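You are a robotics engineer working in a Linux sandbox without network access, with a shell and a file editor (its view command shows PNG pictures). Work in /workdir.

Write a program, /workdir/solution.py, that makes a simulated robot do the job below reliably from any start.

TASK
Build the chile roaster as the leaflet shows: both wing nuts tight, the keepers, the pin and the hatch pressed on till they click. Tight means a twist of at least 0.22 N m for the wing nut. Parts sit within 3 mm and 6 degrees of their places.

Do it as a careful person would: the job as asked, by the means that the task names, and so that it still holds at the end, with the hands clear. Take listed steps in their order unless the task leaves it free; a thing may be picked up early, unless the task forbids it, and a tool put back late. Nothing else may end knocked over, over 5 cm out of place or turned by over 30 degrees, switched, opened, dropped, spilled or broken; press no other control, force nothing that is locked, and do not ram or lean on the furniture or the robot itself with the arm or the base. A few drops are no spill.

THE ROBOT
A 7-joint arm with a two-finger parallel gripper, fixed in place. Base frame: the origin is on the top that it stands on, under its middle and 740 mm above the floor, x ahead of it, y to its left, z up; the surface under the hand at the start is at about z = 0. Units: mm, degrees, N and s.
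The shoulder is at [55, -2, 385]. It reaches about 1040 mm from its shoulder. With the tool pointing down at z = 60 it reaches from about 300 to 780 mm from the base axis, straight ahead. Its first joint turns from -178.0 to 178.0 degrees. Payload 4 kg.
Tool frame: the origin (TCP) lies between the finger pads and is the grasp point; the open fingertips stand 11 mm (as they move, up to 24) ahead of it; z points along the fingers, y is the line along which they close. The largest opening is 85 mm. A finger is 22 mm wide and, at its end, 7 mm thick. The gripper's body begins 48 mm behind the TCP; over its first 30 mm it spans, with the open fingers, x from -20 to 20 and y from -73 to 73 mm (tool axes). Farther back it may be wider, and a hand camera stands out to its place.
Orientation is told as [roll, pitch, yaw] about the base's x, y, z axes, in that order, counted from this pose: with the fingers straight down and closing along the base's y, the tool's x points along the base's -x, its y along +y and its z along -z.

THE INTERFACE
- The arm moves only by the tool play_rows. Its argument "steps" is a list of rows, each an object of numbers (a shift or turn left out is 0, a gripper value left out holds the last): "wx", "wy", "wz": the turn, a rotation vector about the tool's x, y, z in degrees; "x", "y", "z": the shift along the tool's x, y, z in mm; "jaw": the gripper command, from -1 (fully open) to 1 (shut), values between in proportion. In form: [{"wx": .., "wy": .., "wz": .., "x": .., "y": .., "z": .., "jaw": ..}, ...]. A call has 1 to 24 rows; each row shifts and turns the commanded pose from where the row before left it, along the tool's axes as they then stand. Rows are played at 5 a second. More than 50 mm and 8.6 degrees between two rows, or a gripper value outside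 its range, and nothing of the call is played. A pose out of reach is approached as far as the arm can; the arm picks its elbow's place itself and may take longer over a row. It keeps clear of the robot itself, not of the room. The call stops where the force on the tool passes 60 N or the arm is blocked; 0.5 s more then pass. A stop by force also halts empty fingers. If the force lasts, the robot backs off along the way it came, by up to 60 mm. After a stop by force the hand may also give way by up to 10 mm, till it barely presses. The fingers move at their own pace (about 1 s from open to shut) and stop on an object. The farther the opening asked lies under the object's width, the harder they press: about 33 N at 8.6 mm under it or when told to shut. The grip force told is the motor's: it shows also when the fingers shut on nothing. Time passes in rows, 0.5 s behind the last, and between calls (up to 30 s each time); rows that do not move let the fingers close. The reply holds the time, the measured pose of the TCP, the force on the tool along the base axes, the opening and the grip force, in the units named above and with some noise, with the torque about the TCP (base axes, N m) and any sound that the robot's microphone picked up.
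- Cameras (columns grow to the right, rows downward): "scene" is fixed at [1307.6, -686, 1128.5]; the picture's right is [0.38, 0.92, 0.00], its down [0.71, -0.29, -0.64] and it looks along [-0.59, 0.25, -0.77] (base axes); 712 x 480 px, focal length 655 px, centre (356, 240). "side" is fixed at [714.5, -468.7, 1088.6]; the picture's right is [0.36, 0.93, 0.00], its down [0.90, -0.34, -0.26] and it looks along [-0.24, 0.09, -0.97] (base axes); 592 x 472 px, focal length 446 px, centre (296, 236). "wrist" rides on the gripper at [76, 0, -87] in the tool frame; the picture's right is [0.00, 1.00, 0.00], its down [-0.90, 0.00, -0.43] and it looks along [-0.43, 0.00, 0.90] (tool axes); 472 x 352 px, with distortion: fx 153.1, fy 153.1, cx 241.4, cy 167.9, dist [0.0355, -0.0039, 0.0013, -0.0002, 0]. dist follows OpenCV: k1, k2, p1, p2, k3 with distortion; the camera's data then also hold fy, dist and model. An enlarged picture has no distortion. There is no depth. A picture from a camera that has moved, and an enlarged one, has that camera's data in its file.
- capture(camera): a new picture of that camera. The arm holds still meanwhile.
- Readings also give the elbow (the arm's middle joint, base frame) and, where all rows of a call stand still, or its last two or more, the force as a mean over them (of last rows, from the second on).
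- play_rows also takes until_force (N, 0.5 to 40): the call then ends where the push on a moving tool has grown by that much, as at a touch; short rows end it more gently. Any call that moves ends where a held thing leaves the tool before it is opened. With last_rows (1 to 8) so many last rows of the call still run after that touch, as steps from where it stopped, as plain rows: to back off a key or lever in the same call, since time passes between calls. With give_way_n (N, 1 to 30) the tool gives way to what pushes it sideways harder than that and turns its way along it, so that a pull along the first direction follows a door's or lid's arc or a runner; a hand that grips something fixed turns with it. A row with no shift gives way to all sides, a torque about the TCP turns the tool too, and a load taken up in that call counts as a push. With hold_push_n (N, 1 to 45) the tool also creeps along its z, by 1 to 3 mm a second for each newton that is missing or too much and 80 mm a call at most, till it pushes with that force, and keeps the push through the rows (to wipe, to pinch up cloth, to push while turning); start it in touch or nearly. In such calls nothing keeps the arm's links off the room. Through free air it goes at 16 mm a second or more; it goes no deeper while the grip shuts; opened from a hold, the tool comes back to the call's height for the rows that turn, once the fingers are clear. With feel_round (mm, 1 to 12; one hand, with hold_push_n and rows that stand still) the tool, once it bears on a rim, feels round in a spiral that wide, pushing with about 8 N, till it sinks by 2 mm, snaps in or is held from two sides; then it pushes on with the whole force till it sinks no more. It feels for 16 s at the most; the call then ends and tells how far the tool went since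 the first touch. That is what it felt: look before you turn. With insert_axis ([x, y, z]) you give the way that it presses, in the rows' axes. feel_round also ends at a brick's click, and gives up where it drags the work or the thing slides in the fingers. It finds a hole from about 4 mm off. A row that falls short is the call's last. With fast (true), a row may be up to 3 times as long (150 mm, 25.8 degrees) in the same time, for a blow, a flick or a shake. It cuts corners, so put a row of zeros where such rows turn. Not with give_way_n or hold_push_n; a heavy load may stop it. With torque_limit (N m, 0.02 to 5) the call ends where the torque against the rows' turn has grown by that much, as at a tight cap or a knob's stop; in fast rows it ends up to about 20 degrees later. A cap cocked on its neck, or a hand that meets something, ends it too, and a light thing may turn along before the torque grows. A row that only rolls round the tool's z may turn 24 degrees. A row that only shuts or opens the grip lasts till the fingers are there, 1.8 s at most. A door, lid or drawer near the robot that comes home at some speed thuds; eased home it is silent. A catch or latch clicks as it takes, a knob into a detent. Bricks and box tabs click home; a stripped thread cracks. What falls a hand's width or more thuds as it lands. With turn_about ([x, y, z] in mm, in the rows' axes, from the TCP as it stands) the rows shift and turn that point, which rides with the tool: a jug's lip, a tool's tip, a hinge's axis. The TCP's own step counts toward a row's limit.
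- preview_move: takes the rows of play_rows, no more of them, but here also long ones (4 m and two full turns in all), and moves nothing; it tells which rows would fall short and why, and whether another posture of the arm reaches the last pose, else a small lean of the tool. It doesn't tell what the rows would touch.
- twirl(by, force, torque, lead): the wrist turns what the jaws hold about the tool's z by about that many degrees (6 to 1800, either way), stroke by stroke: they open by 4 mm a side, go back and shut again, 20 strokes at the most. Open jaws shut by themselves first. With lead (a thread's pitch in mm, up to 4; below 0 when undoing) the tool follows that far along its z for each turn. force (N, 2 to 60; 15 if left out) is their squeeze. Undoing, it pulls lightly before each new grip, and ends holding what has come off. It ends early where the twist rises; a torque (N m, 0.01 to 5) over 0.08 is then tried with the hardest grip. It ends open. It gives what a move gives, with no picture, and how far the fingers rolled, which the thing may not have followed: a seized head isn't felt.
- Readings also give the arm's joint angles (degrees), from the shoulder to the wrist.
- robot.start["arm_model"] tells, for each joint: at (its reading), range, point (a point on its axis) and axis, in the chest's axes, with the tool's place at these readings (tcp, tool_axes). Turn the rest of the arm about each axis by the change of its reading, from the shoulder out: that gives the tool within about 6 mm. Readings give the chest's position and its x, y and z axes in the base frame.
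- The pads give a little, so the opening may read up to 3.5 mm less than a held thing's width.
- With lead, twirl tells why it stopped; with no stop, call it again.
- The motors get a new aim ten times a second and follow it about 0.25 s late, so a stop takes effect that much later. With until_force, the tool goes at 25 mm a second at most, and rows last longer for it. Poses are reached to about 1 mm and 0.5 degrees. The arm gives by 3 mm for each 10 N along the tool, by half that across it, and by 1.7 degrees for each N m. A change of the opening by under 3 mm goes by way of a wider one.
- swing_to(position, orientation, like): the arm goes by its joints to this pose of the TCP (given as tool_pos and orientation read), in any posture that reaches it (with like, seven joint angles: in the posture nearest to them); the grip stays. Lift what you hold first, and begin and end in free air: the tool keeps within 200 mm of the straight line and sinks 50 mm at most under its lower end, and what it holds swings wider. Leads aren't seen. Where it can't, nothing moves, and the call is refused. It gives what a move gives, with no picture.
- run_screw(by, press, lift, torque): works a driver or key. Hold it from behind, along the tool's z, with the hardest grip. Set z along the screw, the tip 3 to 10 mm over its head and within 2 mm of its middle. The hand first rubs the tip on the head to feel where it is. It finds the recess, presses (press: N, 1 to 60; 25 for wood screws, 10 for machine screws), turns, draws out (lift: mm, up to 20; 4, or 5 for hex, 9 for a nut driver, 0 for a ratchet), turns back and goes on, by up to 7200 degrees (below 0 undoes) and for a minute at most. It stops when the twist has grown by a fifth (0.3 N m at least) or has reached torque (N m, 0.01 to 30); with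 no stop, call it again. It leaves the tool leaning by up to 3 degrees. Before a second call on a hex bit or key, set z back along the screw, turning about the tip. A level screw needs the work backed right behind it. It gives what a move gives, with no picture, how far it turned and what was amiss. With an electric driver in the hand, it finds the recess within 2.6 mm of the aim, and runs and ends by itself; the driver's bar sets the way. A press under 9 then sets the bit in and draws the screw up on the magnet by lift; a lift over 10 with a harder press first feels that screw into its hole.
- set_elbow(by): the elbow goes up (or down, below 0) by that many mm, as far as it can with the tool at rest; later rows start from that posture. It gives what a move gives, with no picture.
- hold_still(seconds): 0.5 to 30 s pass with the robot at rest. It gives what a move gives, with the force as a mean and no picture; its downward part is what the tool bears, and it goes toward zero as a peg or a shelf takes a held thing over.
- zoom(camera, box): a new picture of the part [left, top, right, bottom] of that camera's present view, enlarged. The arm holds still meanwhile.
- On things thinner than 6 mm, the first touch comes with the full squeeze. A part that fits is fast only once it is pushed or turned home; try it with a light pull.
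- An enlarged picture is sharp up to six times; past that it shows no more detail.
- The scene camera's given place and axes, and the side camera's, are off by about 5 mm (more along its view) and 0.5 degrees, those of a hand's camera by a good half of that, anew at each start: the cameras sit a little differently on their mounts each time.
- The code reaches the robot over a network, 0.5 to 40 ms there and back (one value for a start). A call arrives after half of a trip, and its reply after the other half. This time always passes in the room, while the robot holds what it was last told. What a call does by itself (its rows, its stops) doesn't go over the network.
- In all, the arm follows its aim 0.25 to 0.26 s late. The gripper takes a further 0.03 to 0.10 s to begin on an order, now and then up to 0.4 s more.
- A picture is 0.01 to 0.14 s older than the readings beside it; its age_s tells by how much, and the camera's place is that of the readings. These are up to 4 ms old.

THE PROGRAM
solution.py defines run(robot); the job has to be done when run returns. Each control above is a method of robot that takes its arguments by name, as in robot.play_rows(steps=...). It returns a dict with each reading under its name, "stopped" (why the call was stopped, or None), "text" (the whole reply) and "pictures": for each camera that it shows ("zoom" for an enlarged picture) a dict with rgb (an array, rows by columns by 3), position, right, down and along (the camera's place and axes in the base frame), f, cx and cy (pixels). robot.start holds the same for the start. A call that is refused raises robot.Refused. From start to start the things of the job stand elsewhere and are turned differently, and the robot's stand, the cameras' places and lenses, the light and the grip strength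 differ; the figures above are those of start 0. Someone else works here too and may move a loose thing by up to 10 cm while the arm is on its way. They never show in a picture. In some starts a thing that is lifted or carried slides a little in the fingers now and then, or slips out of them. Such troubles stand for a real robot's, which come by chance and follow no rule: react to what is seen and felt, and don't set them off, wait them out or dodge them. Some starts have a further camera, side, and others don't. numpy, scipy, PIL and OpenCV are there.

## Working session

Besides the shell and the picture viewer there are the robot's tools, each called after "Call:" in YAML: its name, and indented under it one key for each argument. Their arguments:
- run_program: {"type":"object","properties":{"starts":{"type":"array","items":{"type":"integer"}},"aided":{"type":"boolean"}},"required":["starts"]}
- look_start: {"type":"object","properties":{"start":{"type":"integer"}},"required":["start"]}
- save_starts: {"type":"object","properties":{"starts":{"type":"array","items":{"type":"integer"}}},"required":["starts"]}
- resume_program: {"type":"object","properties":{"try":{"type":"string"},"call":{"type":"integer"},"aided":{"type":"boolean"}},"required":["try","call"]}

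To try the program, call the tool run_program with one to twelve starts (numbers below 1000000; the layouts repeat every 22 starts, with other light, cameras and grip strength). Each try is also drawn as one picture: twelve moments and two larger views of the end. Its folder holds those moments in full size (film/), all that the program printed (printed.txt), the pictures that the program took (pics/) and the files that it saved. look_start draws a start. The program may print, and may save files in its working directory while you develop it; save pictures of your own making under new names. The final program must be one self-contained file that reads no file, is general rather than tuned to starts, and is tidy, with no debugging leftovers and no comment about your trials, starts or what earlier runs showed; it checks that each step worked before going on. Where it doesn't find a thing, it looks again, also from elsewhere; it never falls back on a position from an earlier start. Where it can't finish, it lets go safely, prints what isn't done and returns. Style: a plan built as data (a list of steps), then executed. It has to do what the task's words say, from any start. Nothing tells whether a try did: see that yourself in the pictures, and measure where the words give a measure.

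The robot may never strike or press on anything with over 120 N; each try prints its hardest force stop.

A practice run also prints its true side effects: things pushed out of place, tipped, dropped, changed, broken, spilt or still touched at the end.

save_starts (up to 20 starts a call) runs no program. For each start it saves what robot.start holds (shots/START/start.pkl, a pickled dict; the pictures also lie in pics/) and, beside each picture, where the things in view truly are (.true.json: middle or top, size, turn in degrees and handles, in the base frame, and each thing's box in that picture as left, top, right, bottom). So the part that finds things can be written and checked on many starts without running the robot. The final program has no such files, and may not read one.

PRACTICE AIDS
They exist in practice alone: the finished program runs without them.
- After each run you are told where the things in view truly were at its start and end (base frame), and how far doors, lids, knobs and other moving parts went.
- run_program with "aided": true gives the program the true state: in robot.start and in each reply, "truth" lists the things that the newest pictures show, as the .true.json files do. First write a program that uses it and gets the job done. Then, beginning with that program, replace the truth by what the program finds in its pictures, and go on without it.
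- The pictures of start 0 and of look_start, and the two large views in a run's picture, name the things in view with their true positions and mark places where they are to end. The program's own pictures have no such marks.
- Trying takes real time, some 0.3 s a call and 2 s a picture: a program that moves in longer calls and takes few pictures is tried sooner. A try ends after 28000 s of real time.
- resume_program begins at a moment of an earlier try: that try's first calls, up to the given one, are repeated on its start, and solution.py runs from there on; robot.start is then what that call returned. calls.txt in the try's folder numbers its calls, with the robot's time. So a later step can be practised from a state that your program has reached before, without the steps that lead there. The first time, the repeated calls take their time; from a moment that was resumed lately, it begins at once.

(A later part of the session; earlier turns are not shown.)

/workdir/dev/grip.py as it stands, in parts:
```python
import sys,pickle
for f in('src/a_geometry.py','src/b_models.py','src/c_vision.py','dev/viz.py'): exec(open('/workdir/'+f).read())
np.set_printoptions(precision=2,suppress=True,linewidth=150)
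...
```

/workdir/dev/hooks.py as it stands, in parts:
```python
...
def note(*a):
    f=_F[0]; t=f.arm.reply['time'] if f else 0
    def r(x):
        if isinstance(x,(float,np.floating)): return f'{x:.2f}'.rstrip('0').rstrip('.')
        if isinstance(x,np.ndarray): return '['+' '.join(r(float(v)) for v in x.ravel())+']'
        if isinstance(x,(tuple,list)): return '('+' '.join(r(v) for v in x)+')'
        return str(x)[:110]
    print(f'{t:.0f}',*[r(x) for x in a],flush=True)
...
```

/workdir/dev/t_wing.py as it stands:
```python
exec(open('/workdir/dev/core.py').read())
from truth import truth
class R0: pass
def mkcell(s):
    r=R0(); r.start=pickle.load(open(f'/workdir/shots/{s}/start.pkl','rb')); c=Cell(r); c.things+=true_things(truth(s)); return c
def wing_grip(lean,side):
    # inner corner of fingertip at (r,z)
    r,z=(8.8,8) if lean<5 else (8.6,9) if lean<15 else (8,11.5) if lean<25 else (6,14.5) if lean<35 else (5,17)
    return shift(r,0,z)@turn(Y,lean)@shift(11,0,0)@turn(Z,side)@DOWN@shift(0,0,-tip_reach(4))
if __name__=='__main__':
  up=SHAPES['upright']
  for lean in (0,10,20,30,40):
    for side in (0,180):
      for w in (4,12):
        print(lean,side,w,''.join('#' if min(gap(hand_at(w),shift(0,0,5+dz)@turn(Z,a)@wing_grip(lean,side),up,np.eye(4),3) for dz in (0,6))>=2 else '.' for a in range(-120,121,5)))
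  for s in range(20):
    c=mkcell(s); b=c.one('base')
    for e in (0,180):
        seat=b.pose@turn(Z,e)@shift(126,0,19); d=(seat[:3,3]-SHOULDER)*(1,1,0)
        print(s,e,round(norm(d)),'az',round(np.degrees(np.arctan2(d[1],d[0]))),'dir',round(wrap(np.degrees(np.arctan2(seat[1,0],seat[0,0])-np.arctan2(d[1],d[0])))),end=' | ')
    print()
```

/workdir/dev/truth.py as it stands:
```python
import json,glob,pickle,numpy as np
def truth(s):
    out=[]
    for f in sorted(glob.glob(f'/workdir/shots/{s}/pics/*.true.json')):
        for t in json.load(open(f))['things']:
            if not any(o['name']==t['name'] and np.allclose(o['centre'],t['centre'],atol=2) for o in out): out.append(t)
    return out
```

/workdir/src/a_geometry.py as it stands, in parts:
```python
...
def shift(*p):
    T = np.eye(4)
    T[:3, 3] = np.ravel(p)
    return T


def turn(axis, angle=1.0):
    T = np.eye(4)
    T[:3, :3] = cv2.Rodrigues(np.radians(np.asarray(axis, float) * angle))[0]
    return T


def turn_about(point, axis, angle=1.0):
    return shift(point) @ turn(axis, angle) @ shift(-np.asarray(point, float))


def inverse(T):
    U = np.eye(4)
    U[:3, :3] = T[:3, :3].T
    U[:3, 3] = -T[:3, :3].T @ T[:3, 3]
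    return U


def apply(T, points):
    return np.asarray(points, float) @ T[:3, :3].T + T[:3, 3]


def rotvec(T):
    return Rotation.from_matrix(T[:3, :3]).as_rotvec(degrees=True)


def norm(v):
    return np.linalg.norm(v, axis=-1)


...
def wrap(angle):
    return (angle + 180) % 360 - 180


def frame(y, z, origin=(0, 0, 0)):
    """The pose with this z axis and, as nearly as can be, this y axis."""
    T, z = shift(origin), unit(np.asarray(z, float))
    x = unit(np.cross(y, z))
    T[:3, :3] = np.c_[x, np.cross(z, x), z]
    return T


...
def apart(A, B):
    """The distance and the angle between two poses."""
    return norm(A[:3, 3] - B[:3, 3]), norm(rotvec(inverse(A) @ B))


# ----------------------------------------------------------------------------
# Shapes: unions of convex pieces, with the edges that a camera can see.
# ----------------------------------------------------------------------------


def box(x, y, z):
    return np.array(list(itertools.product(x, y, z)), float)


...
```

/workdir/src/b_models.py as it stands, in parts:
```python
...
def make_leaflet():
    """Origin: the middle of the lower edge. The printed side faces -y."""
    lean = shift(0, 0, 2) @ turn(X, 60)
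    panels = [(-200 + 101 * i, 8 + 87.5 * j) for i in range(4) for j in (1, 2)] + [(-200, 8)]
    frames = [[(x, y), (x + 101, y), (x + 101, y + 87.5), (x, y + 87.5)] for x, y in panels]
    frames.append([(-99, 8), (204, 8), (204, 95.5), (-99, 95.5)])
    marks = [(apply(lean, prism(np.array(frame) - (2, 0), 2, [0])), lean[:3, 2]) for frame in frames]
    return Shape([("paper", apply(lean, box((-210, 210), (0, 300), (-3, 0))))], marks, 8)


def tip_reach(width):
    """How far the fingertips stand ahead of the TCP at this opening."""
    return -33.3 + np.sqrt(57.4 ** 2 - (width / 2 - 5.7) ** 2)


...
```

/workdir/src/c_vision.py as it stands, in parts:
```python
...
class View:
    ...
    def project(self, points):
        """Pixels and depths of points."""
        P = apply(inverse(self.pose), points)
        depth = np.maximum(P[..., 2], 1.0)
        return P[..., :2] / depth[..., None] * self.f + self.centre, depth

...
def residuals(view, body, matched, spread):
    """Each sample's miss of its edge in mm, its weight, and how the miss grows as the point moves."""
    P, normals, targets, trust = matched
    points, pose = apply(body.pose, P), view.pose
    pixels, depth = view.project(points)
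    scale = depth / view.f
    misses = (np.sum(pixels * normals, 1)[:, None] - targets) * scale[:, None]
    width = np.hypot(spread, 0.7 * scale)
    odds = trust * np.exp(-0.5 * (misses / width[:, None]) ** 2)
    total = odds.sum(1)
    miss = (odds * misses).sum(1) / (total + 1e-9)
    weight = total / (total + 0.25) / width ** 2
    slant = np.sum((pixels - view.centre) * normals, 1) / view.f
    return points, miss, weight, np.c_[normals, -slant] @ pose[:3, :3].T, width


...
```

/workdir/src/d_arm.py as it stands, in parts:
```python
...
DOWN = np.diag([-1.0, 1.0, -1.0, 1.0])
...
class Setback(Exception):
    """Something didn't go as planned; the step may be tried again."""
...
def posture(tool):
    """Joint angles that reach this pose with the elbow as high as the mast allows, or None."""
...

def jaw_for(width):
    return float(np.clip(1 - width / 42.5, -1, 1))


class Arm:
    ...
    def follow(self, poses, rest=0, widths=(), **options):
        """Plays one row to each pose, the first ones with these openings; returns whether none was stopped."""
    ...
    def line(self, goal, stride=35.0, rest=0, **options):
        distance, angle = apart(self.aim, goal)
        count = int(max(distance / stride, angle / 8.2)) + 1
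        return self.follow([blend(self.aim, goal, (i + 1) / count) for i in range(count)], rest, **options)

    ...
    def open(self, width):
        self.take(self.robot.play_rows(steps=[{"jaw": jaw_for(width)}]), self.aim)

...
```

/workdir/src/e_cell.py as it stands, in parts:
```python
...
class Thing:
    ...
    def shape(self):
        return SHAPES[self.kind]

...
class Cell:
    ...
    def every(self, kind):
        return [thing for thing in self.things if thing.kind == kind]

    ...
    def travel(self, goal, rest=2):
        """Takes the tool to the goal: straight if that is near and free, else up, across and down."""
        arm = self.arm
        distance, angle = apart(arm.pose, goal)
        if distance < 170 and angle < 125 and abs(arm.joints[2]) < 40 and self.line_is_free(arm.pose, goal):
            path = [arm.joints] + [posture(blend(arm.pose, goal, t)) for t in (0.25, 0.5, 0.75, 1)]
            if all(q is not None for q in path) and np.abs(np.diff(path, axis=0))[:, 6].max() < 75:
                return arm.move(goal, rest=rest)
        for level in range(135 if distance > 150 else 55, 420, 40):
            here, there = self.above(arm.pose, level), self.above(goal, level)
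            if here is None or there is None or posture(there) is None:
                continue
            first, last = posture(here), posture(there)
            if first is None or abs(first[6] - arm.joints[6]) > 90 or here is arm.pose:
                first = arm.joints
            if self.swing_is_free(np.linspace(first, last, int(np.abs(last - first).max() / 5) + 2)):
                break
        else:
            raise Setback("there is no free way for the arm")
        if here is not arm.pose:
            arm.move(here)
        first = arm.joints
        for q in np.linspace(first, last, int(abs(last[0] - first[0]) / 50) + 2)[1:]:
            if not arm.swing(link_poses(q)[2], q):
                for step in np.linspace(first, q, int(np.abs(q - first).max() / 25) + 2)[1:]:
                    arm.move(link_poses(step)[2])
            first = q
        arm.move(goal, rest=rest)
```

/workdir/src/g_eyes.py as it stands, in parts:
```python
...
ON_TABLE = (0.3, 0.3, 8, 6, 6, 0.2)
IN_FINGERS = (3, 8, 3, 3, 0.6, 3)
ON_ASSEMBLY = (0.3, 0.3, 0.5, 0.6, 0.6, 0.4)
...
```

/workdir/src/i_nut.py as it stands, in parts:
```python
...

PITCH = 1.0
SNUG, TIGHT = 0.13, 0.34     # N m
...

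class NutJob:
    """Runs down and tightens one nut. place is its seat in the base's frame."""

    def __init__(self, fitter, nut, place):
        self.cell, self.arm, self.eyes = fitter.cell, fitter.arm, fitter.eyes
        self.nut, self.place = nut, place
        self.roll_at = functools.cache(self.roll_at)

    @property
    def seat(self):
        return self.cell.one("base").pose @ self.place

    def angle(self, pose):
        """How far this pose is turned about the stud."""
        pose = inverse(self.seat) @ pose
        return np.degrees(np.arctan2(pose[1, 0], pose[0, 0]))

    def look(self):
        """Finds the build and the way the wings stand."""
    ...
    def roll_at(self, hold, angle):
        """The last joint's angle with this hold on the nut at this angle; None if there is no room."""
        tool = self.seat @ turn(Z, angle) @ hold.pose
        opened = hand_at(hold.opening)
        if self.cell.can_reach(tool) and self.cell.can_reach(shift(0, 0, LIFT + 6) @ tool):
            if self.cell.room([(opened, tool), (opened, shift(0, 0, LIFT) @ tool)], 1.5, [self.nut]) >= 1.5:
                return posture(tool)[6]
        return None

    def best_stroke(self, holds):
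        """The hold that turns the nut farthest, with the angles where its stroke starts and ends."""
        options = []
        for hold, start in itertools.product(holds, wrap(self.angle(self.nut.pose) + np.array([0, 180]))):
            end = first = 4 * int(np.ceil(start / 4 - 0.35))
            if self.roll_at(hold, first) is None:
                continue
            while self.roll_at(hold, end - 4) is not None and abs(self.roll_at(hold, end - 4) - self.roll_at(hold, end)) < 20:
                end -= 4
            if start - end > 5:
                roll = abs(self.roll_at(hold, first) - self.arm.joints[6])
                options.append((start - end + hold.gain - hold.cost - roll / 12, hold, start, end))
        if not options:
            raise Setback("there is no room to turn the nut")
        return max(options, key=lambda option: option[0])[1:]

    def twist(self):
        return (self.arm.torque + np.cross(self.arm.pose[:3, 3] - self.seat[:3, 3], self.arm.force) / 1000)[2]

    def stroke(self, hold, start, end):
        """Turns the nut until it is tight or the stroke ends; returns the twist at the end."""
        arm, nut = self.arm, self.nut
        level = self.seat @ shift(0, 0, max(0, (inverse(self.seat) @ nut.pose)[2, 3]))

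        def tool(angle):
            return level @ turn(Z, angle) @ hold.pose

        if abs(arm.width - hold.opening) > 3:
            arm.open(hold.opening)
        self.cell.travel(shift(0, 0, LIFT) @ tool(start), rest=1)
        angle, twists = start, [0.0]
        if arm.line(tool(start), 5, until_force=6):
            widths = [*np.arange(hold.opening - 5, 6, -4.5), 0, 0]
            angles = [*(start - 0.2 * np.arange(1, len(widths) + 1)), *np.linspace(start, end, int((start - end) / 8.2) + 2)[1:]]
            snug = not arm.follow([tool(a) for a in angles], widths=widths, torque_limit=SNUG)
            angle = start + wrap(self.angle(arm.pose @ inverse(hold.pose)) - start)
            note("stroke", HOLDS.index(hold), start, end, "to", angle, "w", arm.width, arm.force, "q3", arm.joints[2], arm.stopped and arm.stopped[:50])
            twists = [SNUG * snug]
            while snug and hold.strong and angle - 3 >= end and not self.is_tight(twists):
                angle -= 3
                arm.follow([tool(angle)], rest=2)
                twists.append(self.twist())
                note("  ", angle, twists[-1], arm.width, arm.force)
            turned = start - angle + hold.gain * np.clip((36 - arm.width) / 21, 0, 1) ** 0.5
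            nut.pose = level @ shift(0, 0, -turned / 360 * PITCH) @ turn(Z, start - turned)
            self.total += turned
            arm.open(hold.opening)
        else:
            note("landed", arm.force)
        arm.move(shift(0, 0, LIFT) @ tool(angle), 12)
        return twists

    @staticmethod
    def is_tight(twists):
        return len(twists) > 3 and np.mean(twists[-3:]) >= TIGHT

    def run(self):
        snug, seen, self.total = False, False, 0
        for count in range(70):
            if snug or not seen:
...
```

```bash
cd /workdir
python - <<'E'
s=open('src/c_vision.py').read()
s=s.replace('''    slant = np.sum((pixels - view.centre) * normals, 1) / view.f
''','''    if body.shape.radius < 45:    # the size of a small thing in a picture doesn't tell its distance
        pixels = view.project(apply(body.pose, body.shape.middle))[0]
    slant = np.sum((pixels - view.centre) * normals, 1) / view.f
''')
open('src/c_vision.py','w').write(s)
s=open('src/g_eyes.py').read()
s=s.replace("IN_FINGERS = (3, 8, 3, 3, 0.6, 3)","IN_FINGERS = (3, 8, 3, 1.2, 0.6, 3)")
open('src/g_eyes.py','w').write(s)
s=open('src/a_geometry.py').read()
s=s.replace('''    return norm(A[:3, 3] - B[:3, 3]), norm(rotvec(inverse(A) @ B))
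''','''    return norm(A[:3, 3] - B[:3, 3]), norm(rotvec(inverse(A) @ B))


def thinned(poses, angle):
    """The fewest of these poses after the first that lie no more than this angle apart."""
    kept = [poses[0]]
    for pose, following in zip(poses[1:], poses[2:]):
        if apart(kept[-1], following)[1] > angle:
            kept.append(pose)
    return [*kept[1:], poses[-1]]
''')
open('src/a_geometry.py','w').write(s)

s=open('src/i_nut.py').read()
a=s.index("PITCH = 1.0"); b=s.index("class NutJob")
s=s[:a]+'''PITCH, THREAD = 1.0, 6.0
SNUG, TIGHT = 0.13, 0.32     # N m
HUB_LAG = 23.0               # the wings trail a hold on the hub by this angle
LIFT = 21.0


@dataclass(eq=False)
class Hold:
    """pose: the tool in the nut's frame. gain: how far shutting the fingers turns the nut."""
    pose: np.ndarray
    opening: float
    cost: float
    gain: float = 0.0
    strong: bool = True

    def at(self, angle):
        """The tool over the seat. The weak hold on one wing leans out as it nears the upright."""
        lean = 0 if self.strong else np.clip(abs(angle) - 52, 0, 42)
        return turn(Z, angle) @ turn_about((14, 0, 17.5), Y, lean) @ self.pose


def make_holds():
    holds = []
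    for side in (0, 180):
        def tips(lag, out, up, lean, width):
            return turn(Z, -lag) @ shift(out, 0, up) @ turn(Y, lean) @ turn(Z, side) @ DOWN @ shift(0, 0, -tip_reach(width))

        holds.append(Hold(tips(0, 19.8, 11, 0, 3), 13, 0, strong=False))
        for lean, out, up in ((0, 6.5, 3), (8, 6.5, 3.5), (15, 6, 4.6), (22, 5, 5.8), (30, 3, 7.2), (40, 0, 8.8)):
            holds.append(Hold(tips(15, out, up, lean, 14), 24, lean / 3))
        for lean, (lag, opening) in itertools.product((0, 8, 15, 22), ((86, 43), (77, 43), (66, 42), (54, 39), (40, 33))):
            gain = (lag - HUB_LAG) * (lag < 80)
            holds.append(Hold(tips(lag, 0, 4.5 + lean / 10, lean, 14), opening, lean / 2 + max(0, lag - 66), gain))
    return holds


HOLDS = make_holds()


'''+s[b:]
s=s.replace("np.arctan2(pose[1, 0], pose[0, 0])","np.arctan2(-pose[0, 1], pose[1, 1])")
s=s.replace("tool = self.seat @ turn(Z, angle) @ hold.pose","tool = self.seat @ hold.at(angle)")
a=s.index("    def stroke(")
s=s[:a]+'''    def stroke(self, hold, start, end):
        """Turns the nut until it is tight or the stroke ends; returns the twists felt once it was snug."""
        arm, nut = self.arm, self.nut
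        level = self.seat @ shift(0, 0, max(0, (inverse(self.seat) @ nut.pose)[2, 3]))

        def arc(first, last, stride, up=0.0):
            return thinned([shift(0, 0, up) @ level @ hold.at(a) for a in np.linspace(first, last, 90)], stride)

        if abs(arm.width - hold.opening) > 3:
            arm.open(hold.opening)
        self.cell.travel(shift(0, 0, LIFT) @ level @ hold.at(start), rest=1)
        angle, twists = start, []
        if arm.line(level @ hold.at(start), 5, until_force=6):
            widths = [*np.arange(hold.opening - 5, 6, -5), 0, 0]
            shutting = [level @ hold.at(start - 0.2 * i) for i in range(1, len(widths) + 1)]
            arm.follow(shutting + arc(start - 0.2 * len(widths), end, 8.2), widths=widths, torque_limit=SNUG)
            angle = start + wrap(self.angle(arm.pose) - self.angle(level @ hold.at(start)))
            note("stroke", HOLDS.index(hold), start, end, "to", angle, "w", arm.width, arm.force, "q3", arm.joints[2], arm.stopped and arm.stopped[:50])
            if "torque" in (arm.stopped or ""):
                twists = [SNUG]
            while twists and hold.strong and arm.width > 11 and angle - 3 >= end and not self.is_tight(twists):
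                angle -= 3
                arm.follow([level @ hold.at(angle)], rest=2)
                twists.append(self.twist())
                note("  ", angle, twists[-1], arm.width, arm.force)
            turned = start - angle + hold.gain * np.clip((36 - arm.width) / 21, 0, 1) ** 0.5
            nut.pose = level @ shift(0, 0, -turned / 360 * PITCH) @ turn(Z, start - turned)
            self.total += turned
            arm.open(min(hold.opening, arm.width + 10))
        else:
            note("landed", arm.force)
        square = start - ((self.angle(level @ hold.at(start)) + 90) % 180 - 90)
        back = np.clip(square if hold.strong else 0, angle, start)
        arm.follow(arc(angle, angle, 8, LIFT / 2) + arc(angle, angle, 8, LIFT) * 2 + arc(angle, back, 16, LIFT), fast=True)
        return twists

    @staticmethod
    def is_tight(twists):
        return len(twists) > 3 and np.mean(twists[-3:]) >= TIGHT

    def run(self):
        snug, seen, self.total = False, False, 0
        for count in range(70):
            if snug or not seen:
                self.look()
                note("nut at", self.angle(self.nut.pose), (inverse(self.seat) @ self.nut.pose)[2, 3], "total", self.total)
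            hold, start, end = self.best_stroke([hold for hold in HOLDS if hold.strong or not snug])
            twists = self.stroke(hold, start, end)
            if self.is_tight(twists):
                return
            snug, seen = bool(twists) and np.mean(twists[-3:]) >= SNUG, not hold.strong
        raise Setback("the nut doesn't get tight")
'''
open('src/i_nut.py','w').write(s)
E
cat > dev/t_wing2.py <<'E'
exec(open('/workdir/dev/t_wing.py').read().split("if __name__")[0])
class F: pass
for s in range(20):
    c=mkcell(s); b=c.one('base'); f=F(); f.cell=c; f.arm=c.arm; f.eyes=None
    for u,e in zip(c.every('upright'),(0,180)): u.pose=b.pose@turn(Z,e)@shift(126,0,14)
    for e in (0,180):
        t0=time.time(); nut=c.one('nut'); J=NutJob(f,nut,turn(Z,e)@shift(126,0,19)); a=0; out=[]; c.arm.joints[6]=0
        for k in range(6):
            nut.pose=J.seat@turn(Z,a)
            try: h,st,en=J.best_stroke(HOLDS)
            except Setback: out.append('STUCK'); break
            c.arm.joints[6]=posture(J.seat@h.at(en))[6]; a=en-h.gain; i=HOLDS.index(h)
            out.append(f"{'w' if not h.strong else 'h' if h.opening==24 else 'c'}{i}:{st:.0f}>{a:.0f}")
        nut.pose=J.seat@turn(Z,-6)
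        try: h,st,en=J.best_stroke([h for h in HOLDS if h.strong]); out.append(f'| {HOLDS.index(h)} to {en}')
        except Setback: out.append('| NONE')
        print(s,e,f'{time.time()-t0:.1f}s',*out)
E
python dev/t_wing2.py
```

```text
0 0 3.7s w27:0>-80 c46:100>-19 w27:-19>-80 c46:100>-19 w27:-19>-80 c46:100>-19 | 30 to -36
0 180 2.8s w0:0>-56 c50:124>30 w0:30>-56 c50:124>30 w0:30>-56 c50:124>30 | 4 to -44
1 0 2.8s w27:0>-92 c46:88>-19 w27:-19>-92 c46:88>-19 w27:-19>-92 c46:88>-19 | 30 to -36
1 180 2.5s w0:0>-52 c23:128>10 w0:10>-52 c23:128>10 w0:10>-52 c23:128>10 | 30 to -36
2 0 4.1s w0:0>-88 w0:92>-88 w0:92>-88 w0:92>-88 w0:92>-88 w0:92>-88 | 6 to -56
2 180 4.3s w27:0>-92 c46:88>-19 w27:-19>-92 c46:88>-19 w27:-19>-92 c46:88>-19 | 32 to -52
3 0 5.9s w0:0>-92 c20:88>-19 w0:-19>-92 c20:88>-19 w0:-19>-92 c20:88>-19 | 5 to -52
3 180 3.3s w27:0>-92 c46:88>-19 w27:-19>-92 c46:88>-19 w27:-19>-92 c46:88>-19 | 31 to -44
4 0 3.7s w0:0>-92 c14:88>-7 w0:-7>-92 c14:88>-7 w0:-7>-92 c14:88>-7 | 33 to -56
4 180 3.1s w27:0>-92 c41:88>-7 w27:-7>-92 c41:88>-7 w27:-7>-92 c41:88>-7 | 30 to -36
5 0 4.4s w0:0>-88 w0:92>-88 w0:92>-88 w0:92>-88 w0:92>-88 w0:92>-88 | 5 to -52
5 180 5.4s w27:0>-92 c53:88>-29 w27:-29>-92 c53:88>-29 w27:-29>-92 c53:88>-29 | 32 to -52
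6 0 5.2s w0:0>-92 c20:88>-19 w0:-19>-92 c20:88>-19 w0:-19>-92 c20:88>-19 | 5 to -52
6 180 2.7s w27:0>-92 c41:88>-7 w27:-7>-92 c41:88>-7 w27:-7>-92 c41:88>-7 | 29 to -28
7 0 2.3s w0:0>-52 STUCK | 33 to -56
7 180 7.9s w27:0>-92 w27:88>-92 w27:88>-92 w27:88>-92 w27:88>-92 w27:88>-92 | 33 to -56
8 0 4.6s w0:0>-92 c13:88>-6 w0:-6>-92 c13:88>-6 w0:-6>-92 c13:88>-6 | 33 to -56
8 180 6.5s w27:0>-92 w27:88>-92 w27:88>-92 w27:88>-92 w27:88>-92 w27:88>-92 | 32 to -52
9 0 5.9s w0:0>-52 c23:128>26 w0:26>-52 c23:128>26 w0:26>-52 c23:128>26 | 33 to -56
9 180 5.1s w27:0>-92 c41:88>-7 w27:-7>-92 c41:88>-7 w27:-7>-92 c41:88>-7 | 30 to -36
10 0 4.3s w0:0>-92 c18:88>-18 w0:-18>-92 c18:88>-18 w0:-18>-92 c18:88>-18 | 5 to -52
10 180 5.5s w27:0>-92 c53:88>-29 w27:-29>-92 c53:88>-29 w27:-29>-92 c53:88>-29 | 32 to -52
11 0 5.2s w27:0>-92 c46:88>-19 w27:-19>-92 c46:88>-19 w27:-19>-92 c46:88>-19 | 32 to -52
11 180 5.1s w27:0>-92 c53:88>-29 w27:-29>-92 c53:88>-29 w27:-29>-92 c53:88>-29 | 33 to -56
12 0 3.4s w0:0>-92 c14:88>-7 w0:-7>-92 c14:88>-7 w0:-7>-92 c14:88>-7 | 33 to -56
12 180 2.9s w27:0>-92 c46:88>-19 w27:-19>-92 c46:88>-19 w27:-19>-92 c46:88>-19 | 30 to -36
13 0 1.6s w0:0>-52 STUCK | 3 to -36
13 180 5.2s w27:0>-92 w27:88>-92 w27:88>-92 w27:88>-92 w27:88>-92 w27:88>-92 | 33 to -56
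14 0 6.2s w0:0>-92 c20:88>-19 w0:-19>-92 c20:88>-19 w0:-19>-92 c20:88>-19 | 5 to -52
14 180 3.6s w27:0>-92 c46:88>-19 w27:-19>-92 c46:88>-19 w27:-19>-92 c46:88>-19 | 31 to -44
15 0 3.4s w0:0>-52 c23:128>-2 w0:-2>-52 c23:128>-2 w0:-2>-52 c23:128>-2 | 29 to -28
15 180 3.2s w27:0>-84 c41:96>-7 w27:-7>-84 c41:96>-7 w27:-7>-84 c41:96>-7 | 29 to -28
16 0 6.7s w0:0>-92 c19:88>-19 w0:-19>-92 c19:88>-19 w0:-19>-92 c19:88>-19 | 5 to -52
16 180 2.6s w27:0>-92 c8:-92>-170 w27:10>-92 c8:-92>-170 w27:10>-92 c8:-92>-170 | 29 to -28
17 0 5.1s w0:0>-92 c18:88>-18 w0:-18>-92 c18:88>-18 w0:-18>-92 c18:88>-18 | 5 to -52
17 180 3.2s w27:0>-92 c41:88>-7 w27:-7>-92 c41:88>-7 w27:-7>-92 c41:88>-7 | 30 to -36
18 0 5.4s w0:0>-92 c24:88>-27 w0:-27>-92 c24:88>-27 w0:-27>-92 c24:88>-27 | 5 to -52
18 180 2.0s w27:0>-92 c40:88>-6 w27:-6>-92 c40:88>-6 w27:-6>-92 c40:88>-6 | 29 to -28
19 0 4.3s w0:0>-92 c18:88>-18 w0:-18>-92 c18:88>-18 w0:-18>-92 c18:88>-18 | 5 to -52
19 180 3.6s w27:0>-92 c46:88>-19 w27:-19>-92 c46:88>-19 w27:-19>-92 c46:88>-19 | 31 to -44
```

```bash
cd /workdir; python - <<'E'
import pickle
d=pickle.load(open('shots/0/start.pkl','rb')); print([j['range'] for j in d['arm_model']['joints']] if isinstance(d['arm_model'],dict) and 'joints' in d['arm_model'] else d['arm_model'])
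s=open('src/d_arm.py').read()
s=s.replace('''def jaw_for(width):''','''def roll(q):
    """How far the hand is rolled from the forearm."""
    return q[6] + q[4] * np.cos(np.radians(q[5]))


def jaw_for(width):''')
open('src/d_arm.py','w').write(s)
s=open('src/e_cell.py').read()
s=s.replace("np.abs(np.diff(path, axis=0))[:, 6].max() < 75","np.abs(np.diff([roll(q) for q in path])).max() < 75")
open('src/e_cell.py','w').write(s)
s=open('src/i_nut.py').read()
s=s.replace('''        def tips(lag, out, up, lean, width):
            return turn(Z, -lag) @ shift(out, 0, up) @ turn(Y, lean) @ turn(Z, side) @ DOWN @ shift(0, 0, -tip_reach(width))
''','''        def tips(lag, out, up, lean, width, tilt=0):
            pose = turn(Z, -lag) @ shift(out, 0, up) @ turn_about(4 * Z, X, tilt) @ turn(Y, lean)
            return pose @ turn(Z, side) @ DOWN @ shift(0, 0, -tip_reach(width))
''')
s=s.replace('''        for lean, out, up in ((0, 6.5, 3), (8, 6.5, 3.5), (15, 6, 4.6), (22, 5, 5.8), (30, 3, 7.2), (40, 0, 8.8)):
            holds.append(Hold(tips(15, out, up, lean, 14), 24, lean / 3))
''','''        for (lean, out, up), tilt in itertools.product(((0, 6.5, 3), (8, 6.5, 3.7), (15, 6, 4.8), (22, 5, 6), (30, 3, 7.4)), (0, -7, 7)):
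            holds.append(Hold(tips(18, out, up + abs(tilt) / 10, lean, 14, tilt), 24, lean / 2 + abs(tilt)))
''')
s=s.replace("return posture(tool)[6]","return roll(posture(tool))")
s=s.replace("self.roll_at(hold, end)) < 20:","self.roll_at(hold, end)) < 60:")
s=s.replace('''                roll = abs(self.roll_at(hold, first) - self.arm.joints[6])
                options.append((start - end + hold.gain - hold.cost - roll / 12, hold, start, end))''','''                detour = abs(self.roll_at(hold, first) - roll(self.arm.joints)) / 12
                options.append((start - end + hold.gain - hold.cost - detour, hold, start, end))''')
s=s.replace('"""The last joint\'s angle with this hold','"""The hand\'s roll with this hold')
open('src/i_nut.py','w').write(s)
s=open('dev/t_wing2.py').read()
s=s.replace("c.arm.joints[6]=posture(J.seat@h.at(en))[6]","c.arm.joints=posture(J.seat@h.at(en))").replace("J.best_stroke(HOLDS)","J.best_stroke([h for h in HOLDS if h.opening!=24])").replace("range(6)","range(4)")
s=s.replace("""        try: h,st,en=J.best_stroke([h for h in HOLDS if h.strong]); out.append(f'| {HOLDS.index(h)} to {en}')
        except Setback: out.append('| NONE')""","""        for a in (-6,-16):
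          nut.pose=J.seat@turn(Z,a)
          try: h,st,en=J.best_stroke([h for h in HOLDS if h.strong]); out.append(f'| {HOLDS.index(h)%36} to {en}')
          except Setback: out.append('| NONE')""")
open('dev/t_wing2.py','w').write(s)
E
python dev/t_wing2.py
```

```text
{'at': [-64.73, 33.0, 4.7, 86.07, -2.92, 61.02, -109.88], 'range': [[-175.0, 175.0], [-126.0, 126.0], [-175.0, 175.0], [2.0, 145.0], [-175.0, 175.0], [-117.0, 117.0], [-175.0, 175.0]], 'point': [[60.0, 0.0, -128.3], [55.1, -2.3, 0.0], [98.3, -108.6, 176.5], [153.1, -209.9, 352.6], [221.2, -379.1, 251.4], [252.9, -466.2, 200.2], [253.1, -466.2, 32.7]], 'axis': [[0.0, 0.0, 1.0], [0.9043, 0.4269, 0.0], [-0.2325, 0.4925, -0.8387], [0.9306, 0.3633, -0.0446], [-0.298, 0.8227, 0.4841], [0.9402, 0.3406, 0.0], [-0.0002, 0.0004, 1.0]], 'slides': [False, False, False, False, False, False, False], 'tcp': [253.1, -466.2, -109.3], 'tool_axes': [[-1.0, -0.0005, -0.0002], [-0.0005, 1.0, -0.0004], [0.0002, -0.0004, -1.0]]}
0 0 8.9s w36:0>-80 c64:100>-19 w36:-19>-80 c64:100>-19 | 7 to -32 | 7 to -32
0 180 7.9s w0:0>-92 w0:88>-92 w0:88>-92 w0:88>-92 | 10 to -40 | 10 to -40
1 0 6.6s w36:0>-92 c64:88>-19 w36:-19>-92 c64:88>-19 | 7 to -32 | 10 to -40
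1 180 7.4s w0:0>-92 c28:88>-19 w0:-19>-92 c28:88>-19 | 7 to -32 | 10 to -40
2 0 9.1s w0:0>-88 w0:92>-88 w0:92>-88 w0:92>-88 | 13 to -48 | 13 to -48
2 180 8.0s w36:0>-92 c64:88>-19 w36:-19>-92 c64:88>-19 | 13 to -48 | 13 to -48
3 0 7.8s w0:0>-92 w0:88>-92 w0:88>-92 w0:88>-92 | 13 to -48 | 13 to -48
3 180 6.1s w36:0>-92 c64:88>-19 w36:-19>-92 c64:88>-19 | 10 to -40 | 13 to -48
4 0 6.5s w0:0>-92 w0:88>-92 w0:88>-92 w0:88>-92 | 13 to -48 | 13 to -48
4 180 5.5s w36:0>-92 c59:88>-7 w36:-7>-92 c59:88>-7 | 7 to -32 | 10 to -40
5 0 8.4s w0:0>-88 w0:92>-88 w0:92>-88 w0:92>-88 | 13 to -48 | 13 to -48
5 180 8.9s w36:0>-92 c71:88>-29 w36:-29>-92 c71:88>-29 | 13 to -48 | 13 to -48
6 0 8.4s w0:0>-92 w0:88>-92 w0:88>-92 w0:88>-92 | 13 to -48 | 13 to -48
6 180 4.1s w36:0>-92 c59:88>-7 w36:-7>-92 c59:88>-7 | 4 to -24 | 7 to -32
7 0 5.9s w0:0>-88 c23:92>-7 w0:-7>-88 c23:92>-7 | 7 to -32 | 13 to -48
7 180 8.9s w36:0>-92 w36:88>-92 w36:88>-92 w36:88>-92 | 13 to -48 | 13 to -48
8 0 6.5s w0:0>-92 c23:88>-7 w0:-7>-92 c23:88>-7 | 10 to -40 | 13 to -48
8 180 8.1s w36:0>-92 w36:88>-92 w36:88>-92 w36:88>-92 | 13 to -48 | 13 to -48
9 0 8.0s w36:0>-92 c35:88>-29 w36:-29>-92 c35:88>-29 | 7 to -32 | 7 to -32
9 180 6.3s w36:0>-92 c59:88>-7 w36:-7>-92 c59:88>-7 | 7 to -32 | 10 to -40
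10 0 5.8s w0:0>-92 w0:88>-92 w0:88>-92 w0:88>-92 | 13 to -48 | 13 to -48
10 180 7.1s w36:0>-92 c71:88>-29 w36:-29>-92 c71:88>-29 | 13 to -48 | 13 to -48
11 0 8.3s w36:0>-92 c29:88>-19 w0:-19>-84 c28:96>-19 | 13 to -48 | 13 to -48
11 180 9.0s w36:0>-92 c71:88>-29 w36:-29>-92 c71:88>-29 | 13 to -48 | 13 to -48
12 0 6.6s w0:0>-92 c28:88>-19 w0:-19>-92 c28:88>-19 | 10 to -40 | 13 to -48
12 180 5.4s w36:0>-92 c64:88>-19 w36:-19>-92 c64:88>-19 | 7 to -32 | 10 to -40
13 0 5.5s w0:0>-88 c23:92>-7 w0:-7>-88 c23:92>-7 | 7 to -32 | 13 to -48
13 180 7.6s w36:0>-92 w36:88>-92 w36:88>-92 w36:88>-92 | 13 to -48 | 13 to -48
14 0 7.6s w0:0>-92 w0:88>-92 w0:88>-92 w0:88>-92 | 13 to -48 | 13 to -48
14 180 5.2s w36:0>-92 c64:88>-19 w36:-19>-92 c64:88>-19 | 10 to -40 | 13 to -48
15 0 6.7s w0:0>-92 c28:88>-19 w0:-19>-92 c28:88>-19 | 7 to -32 | 7 to -32
15 180 4.5s w36:0>-84 c59:96>-7 w36:-7>-84 c59:96>-7 | 4 to -24 | 7 to -32
16 0 8.0s w0:0>-92 w0:88>-92 w0:88>-92 w0:88>-92 | 13 to -48 | 13 to -48
16 180 4.4s w36:0>-92 c17:-92>-170 w36:10>-92 c17:-92>-170 | 4 to -24 | 4 to -24
17 0 7.1s w0:0>-92 w0:88>-92 w0:88>-92 w0:88>-92 | 13 to -48 | 13 to -48
17 180 4.7s w36:0>-92 c59:88>-7 w36:-7>-92 c59:88>-7 | 7 to -32 | 10 to -40
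18 0 9.6s w0:0>-92 w0:88>-92 w0:88>-92 w0:88>-92 | 13 to -48 | 13 to -48
18 180 4.7s w36:0>-92 c58:88>-6 w36:-6>-92 c58:88>-6 | 4 to -24 | 7 to -32
19 0 7.9s w0:0>-92 c28:88>-19 w0:-19>-92 c28:88>-19 | 13 to -48 | 13 to -48
19 180 6.6s w36:0>-92 c64:88>-19 w36:-19>-92 c64:88>-19 | 10 to -40 | 13 to -48
```

```bash
cd /workdir; ls; wc -l src/*.py dev/*.py
```

```text
dev
pics
runs
shots
solution.py
src
start0
  218 src/a_geometry.py
  151 src/b_models.py
  183 src/c_vision.py
  125 src/d_arm.py
  137 src/e_cell.py
  116 src/f_grips.py
  133 src/g_eyes.py
   77 src/h_skills.py
  162 src/i_nut.py
    7 dev/core.py
    2 dev/data0.py
   20 dev/grip.py
   60 dev/hooks.py
    6 dev/leaf.py
   34 dev/lib0.py
   62 dev/measure.py
   57 dev/models_p.py
   17 dev/mont.py
   32 dev/stand.py
   20 dev/t_arm.py
   21 dev/t_wing.py
   19 dev/t_wing2.py
   42 dev/tri.py
    7 dev/truth.py
   11 dev/viz.py
   27 dev/x_nut.py
 1746 total
```

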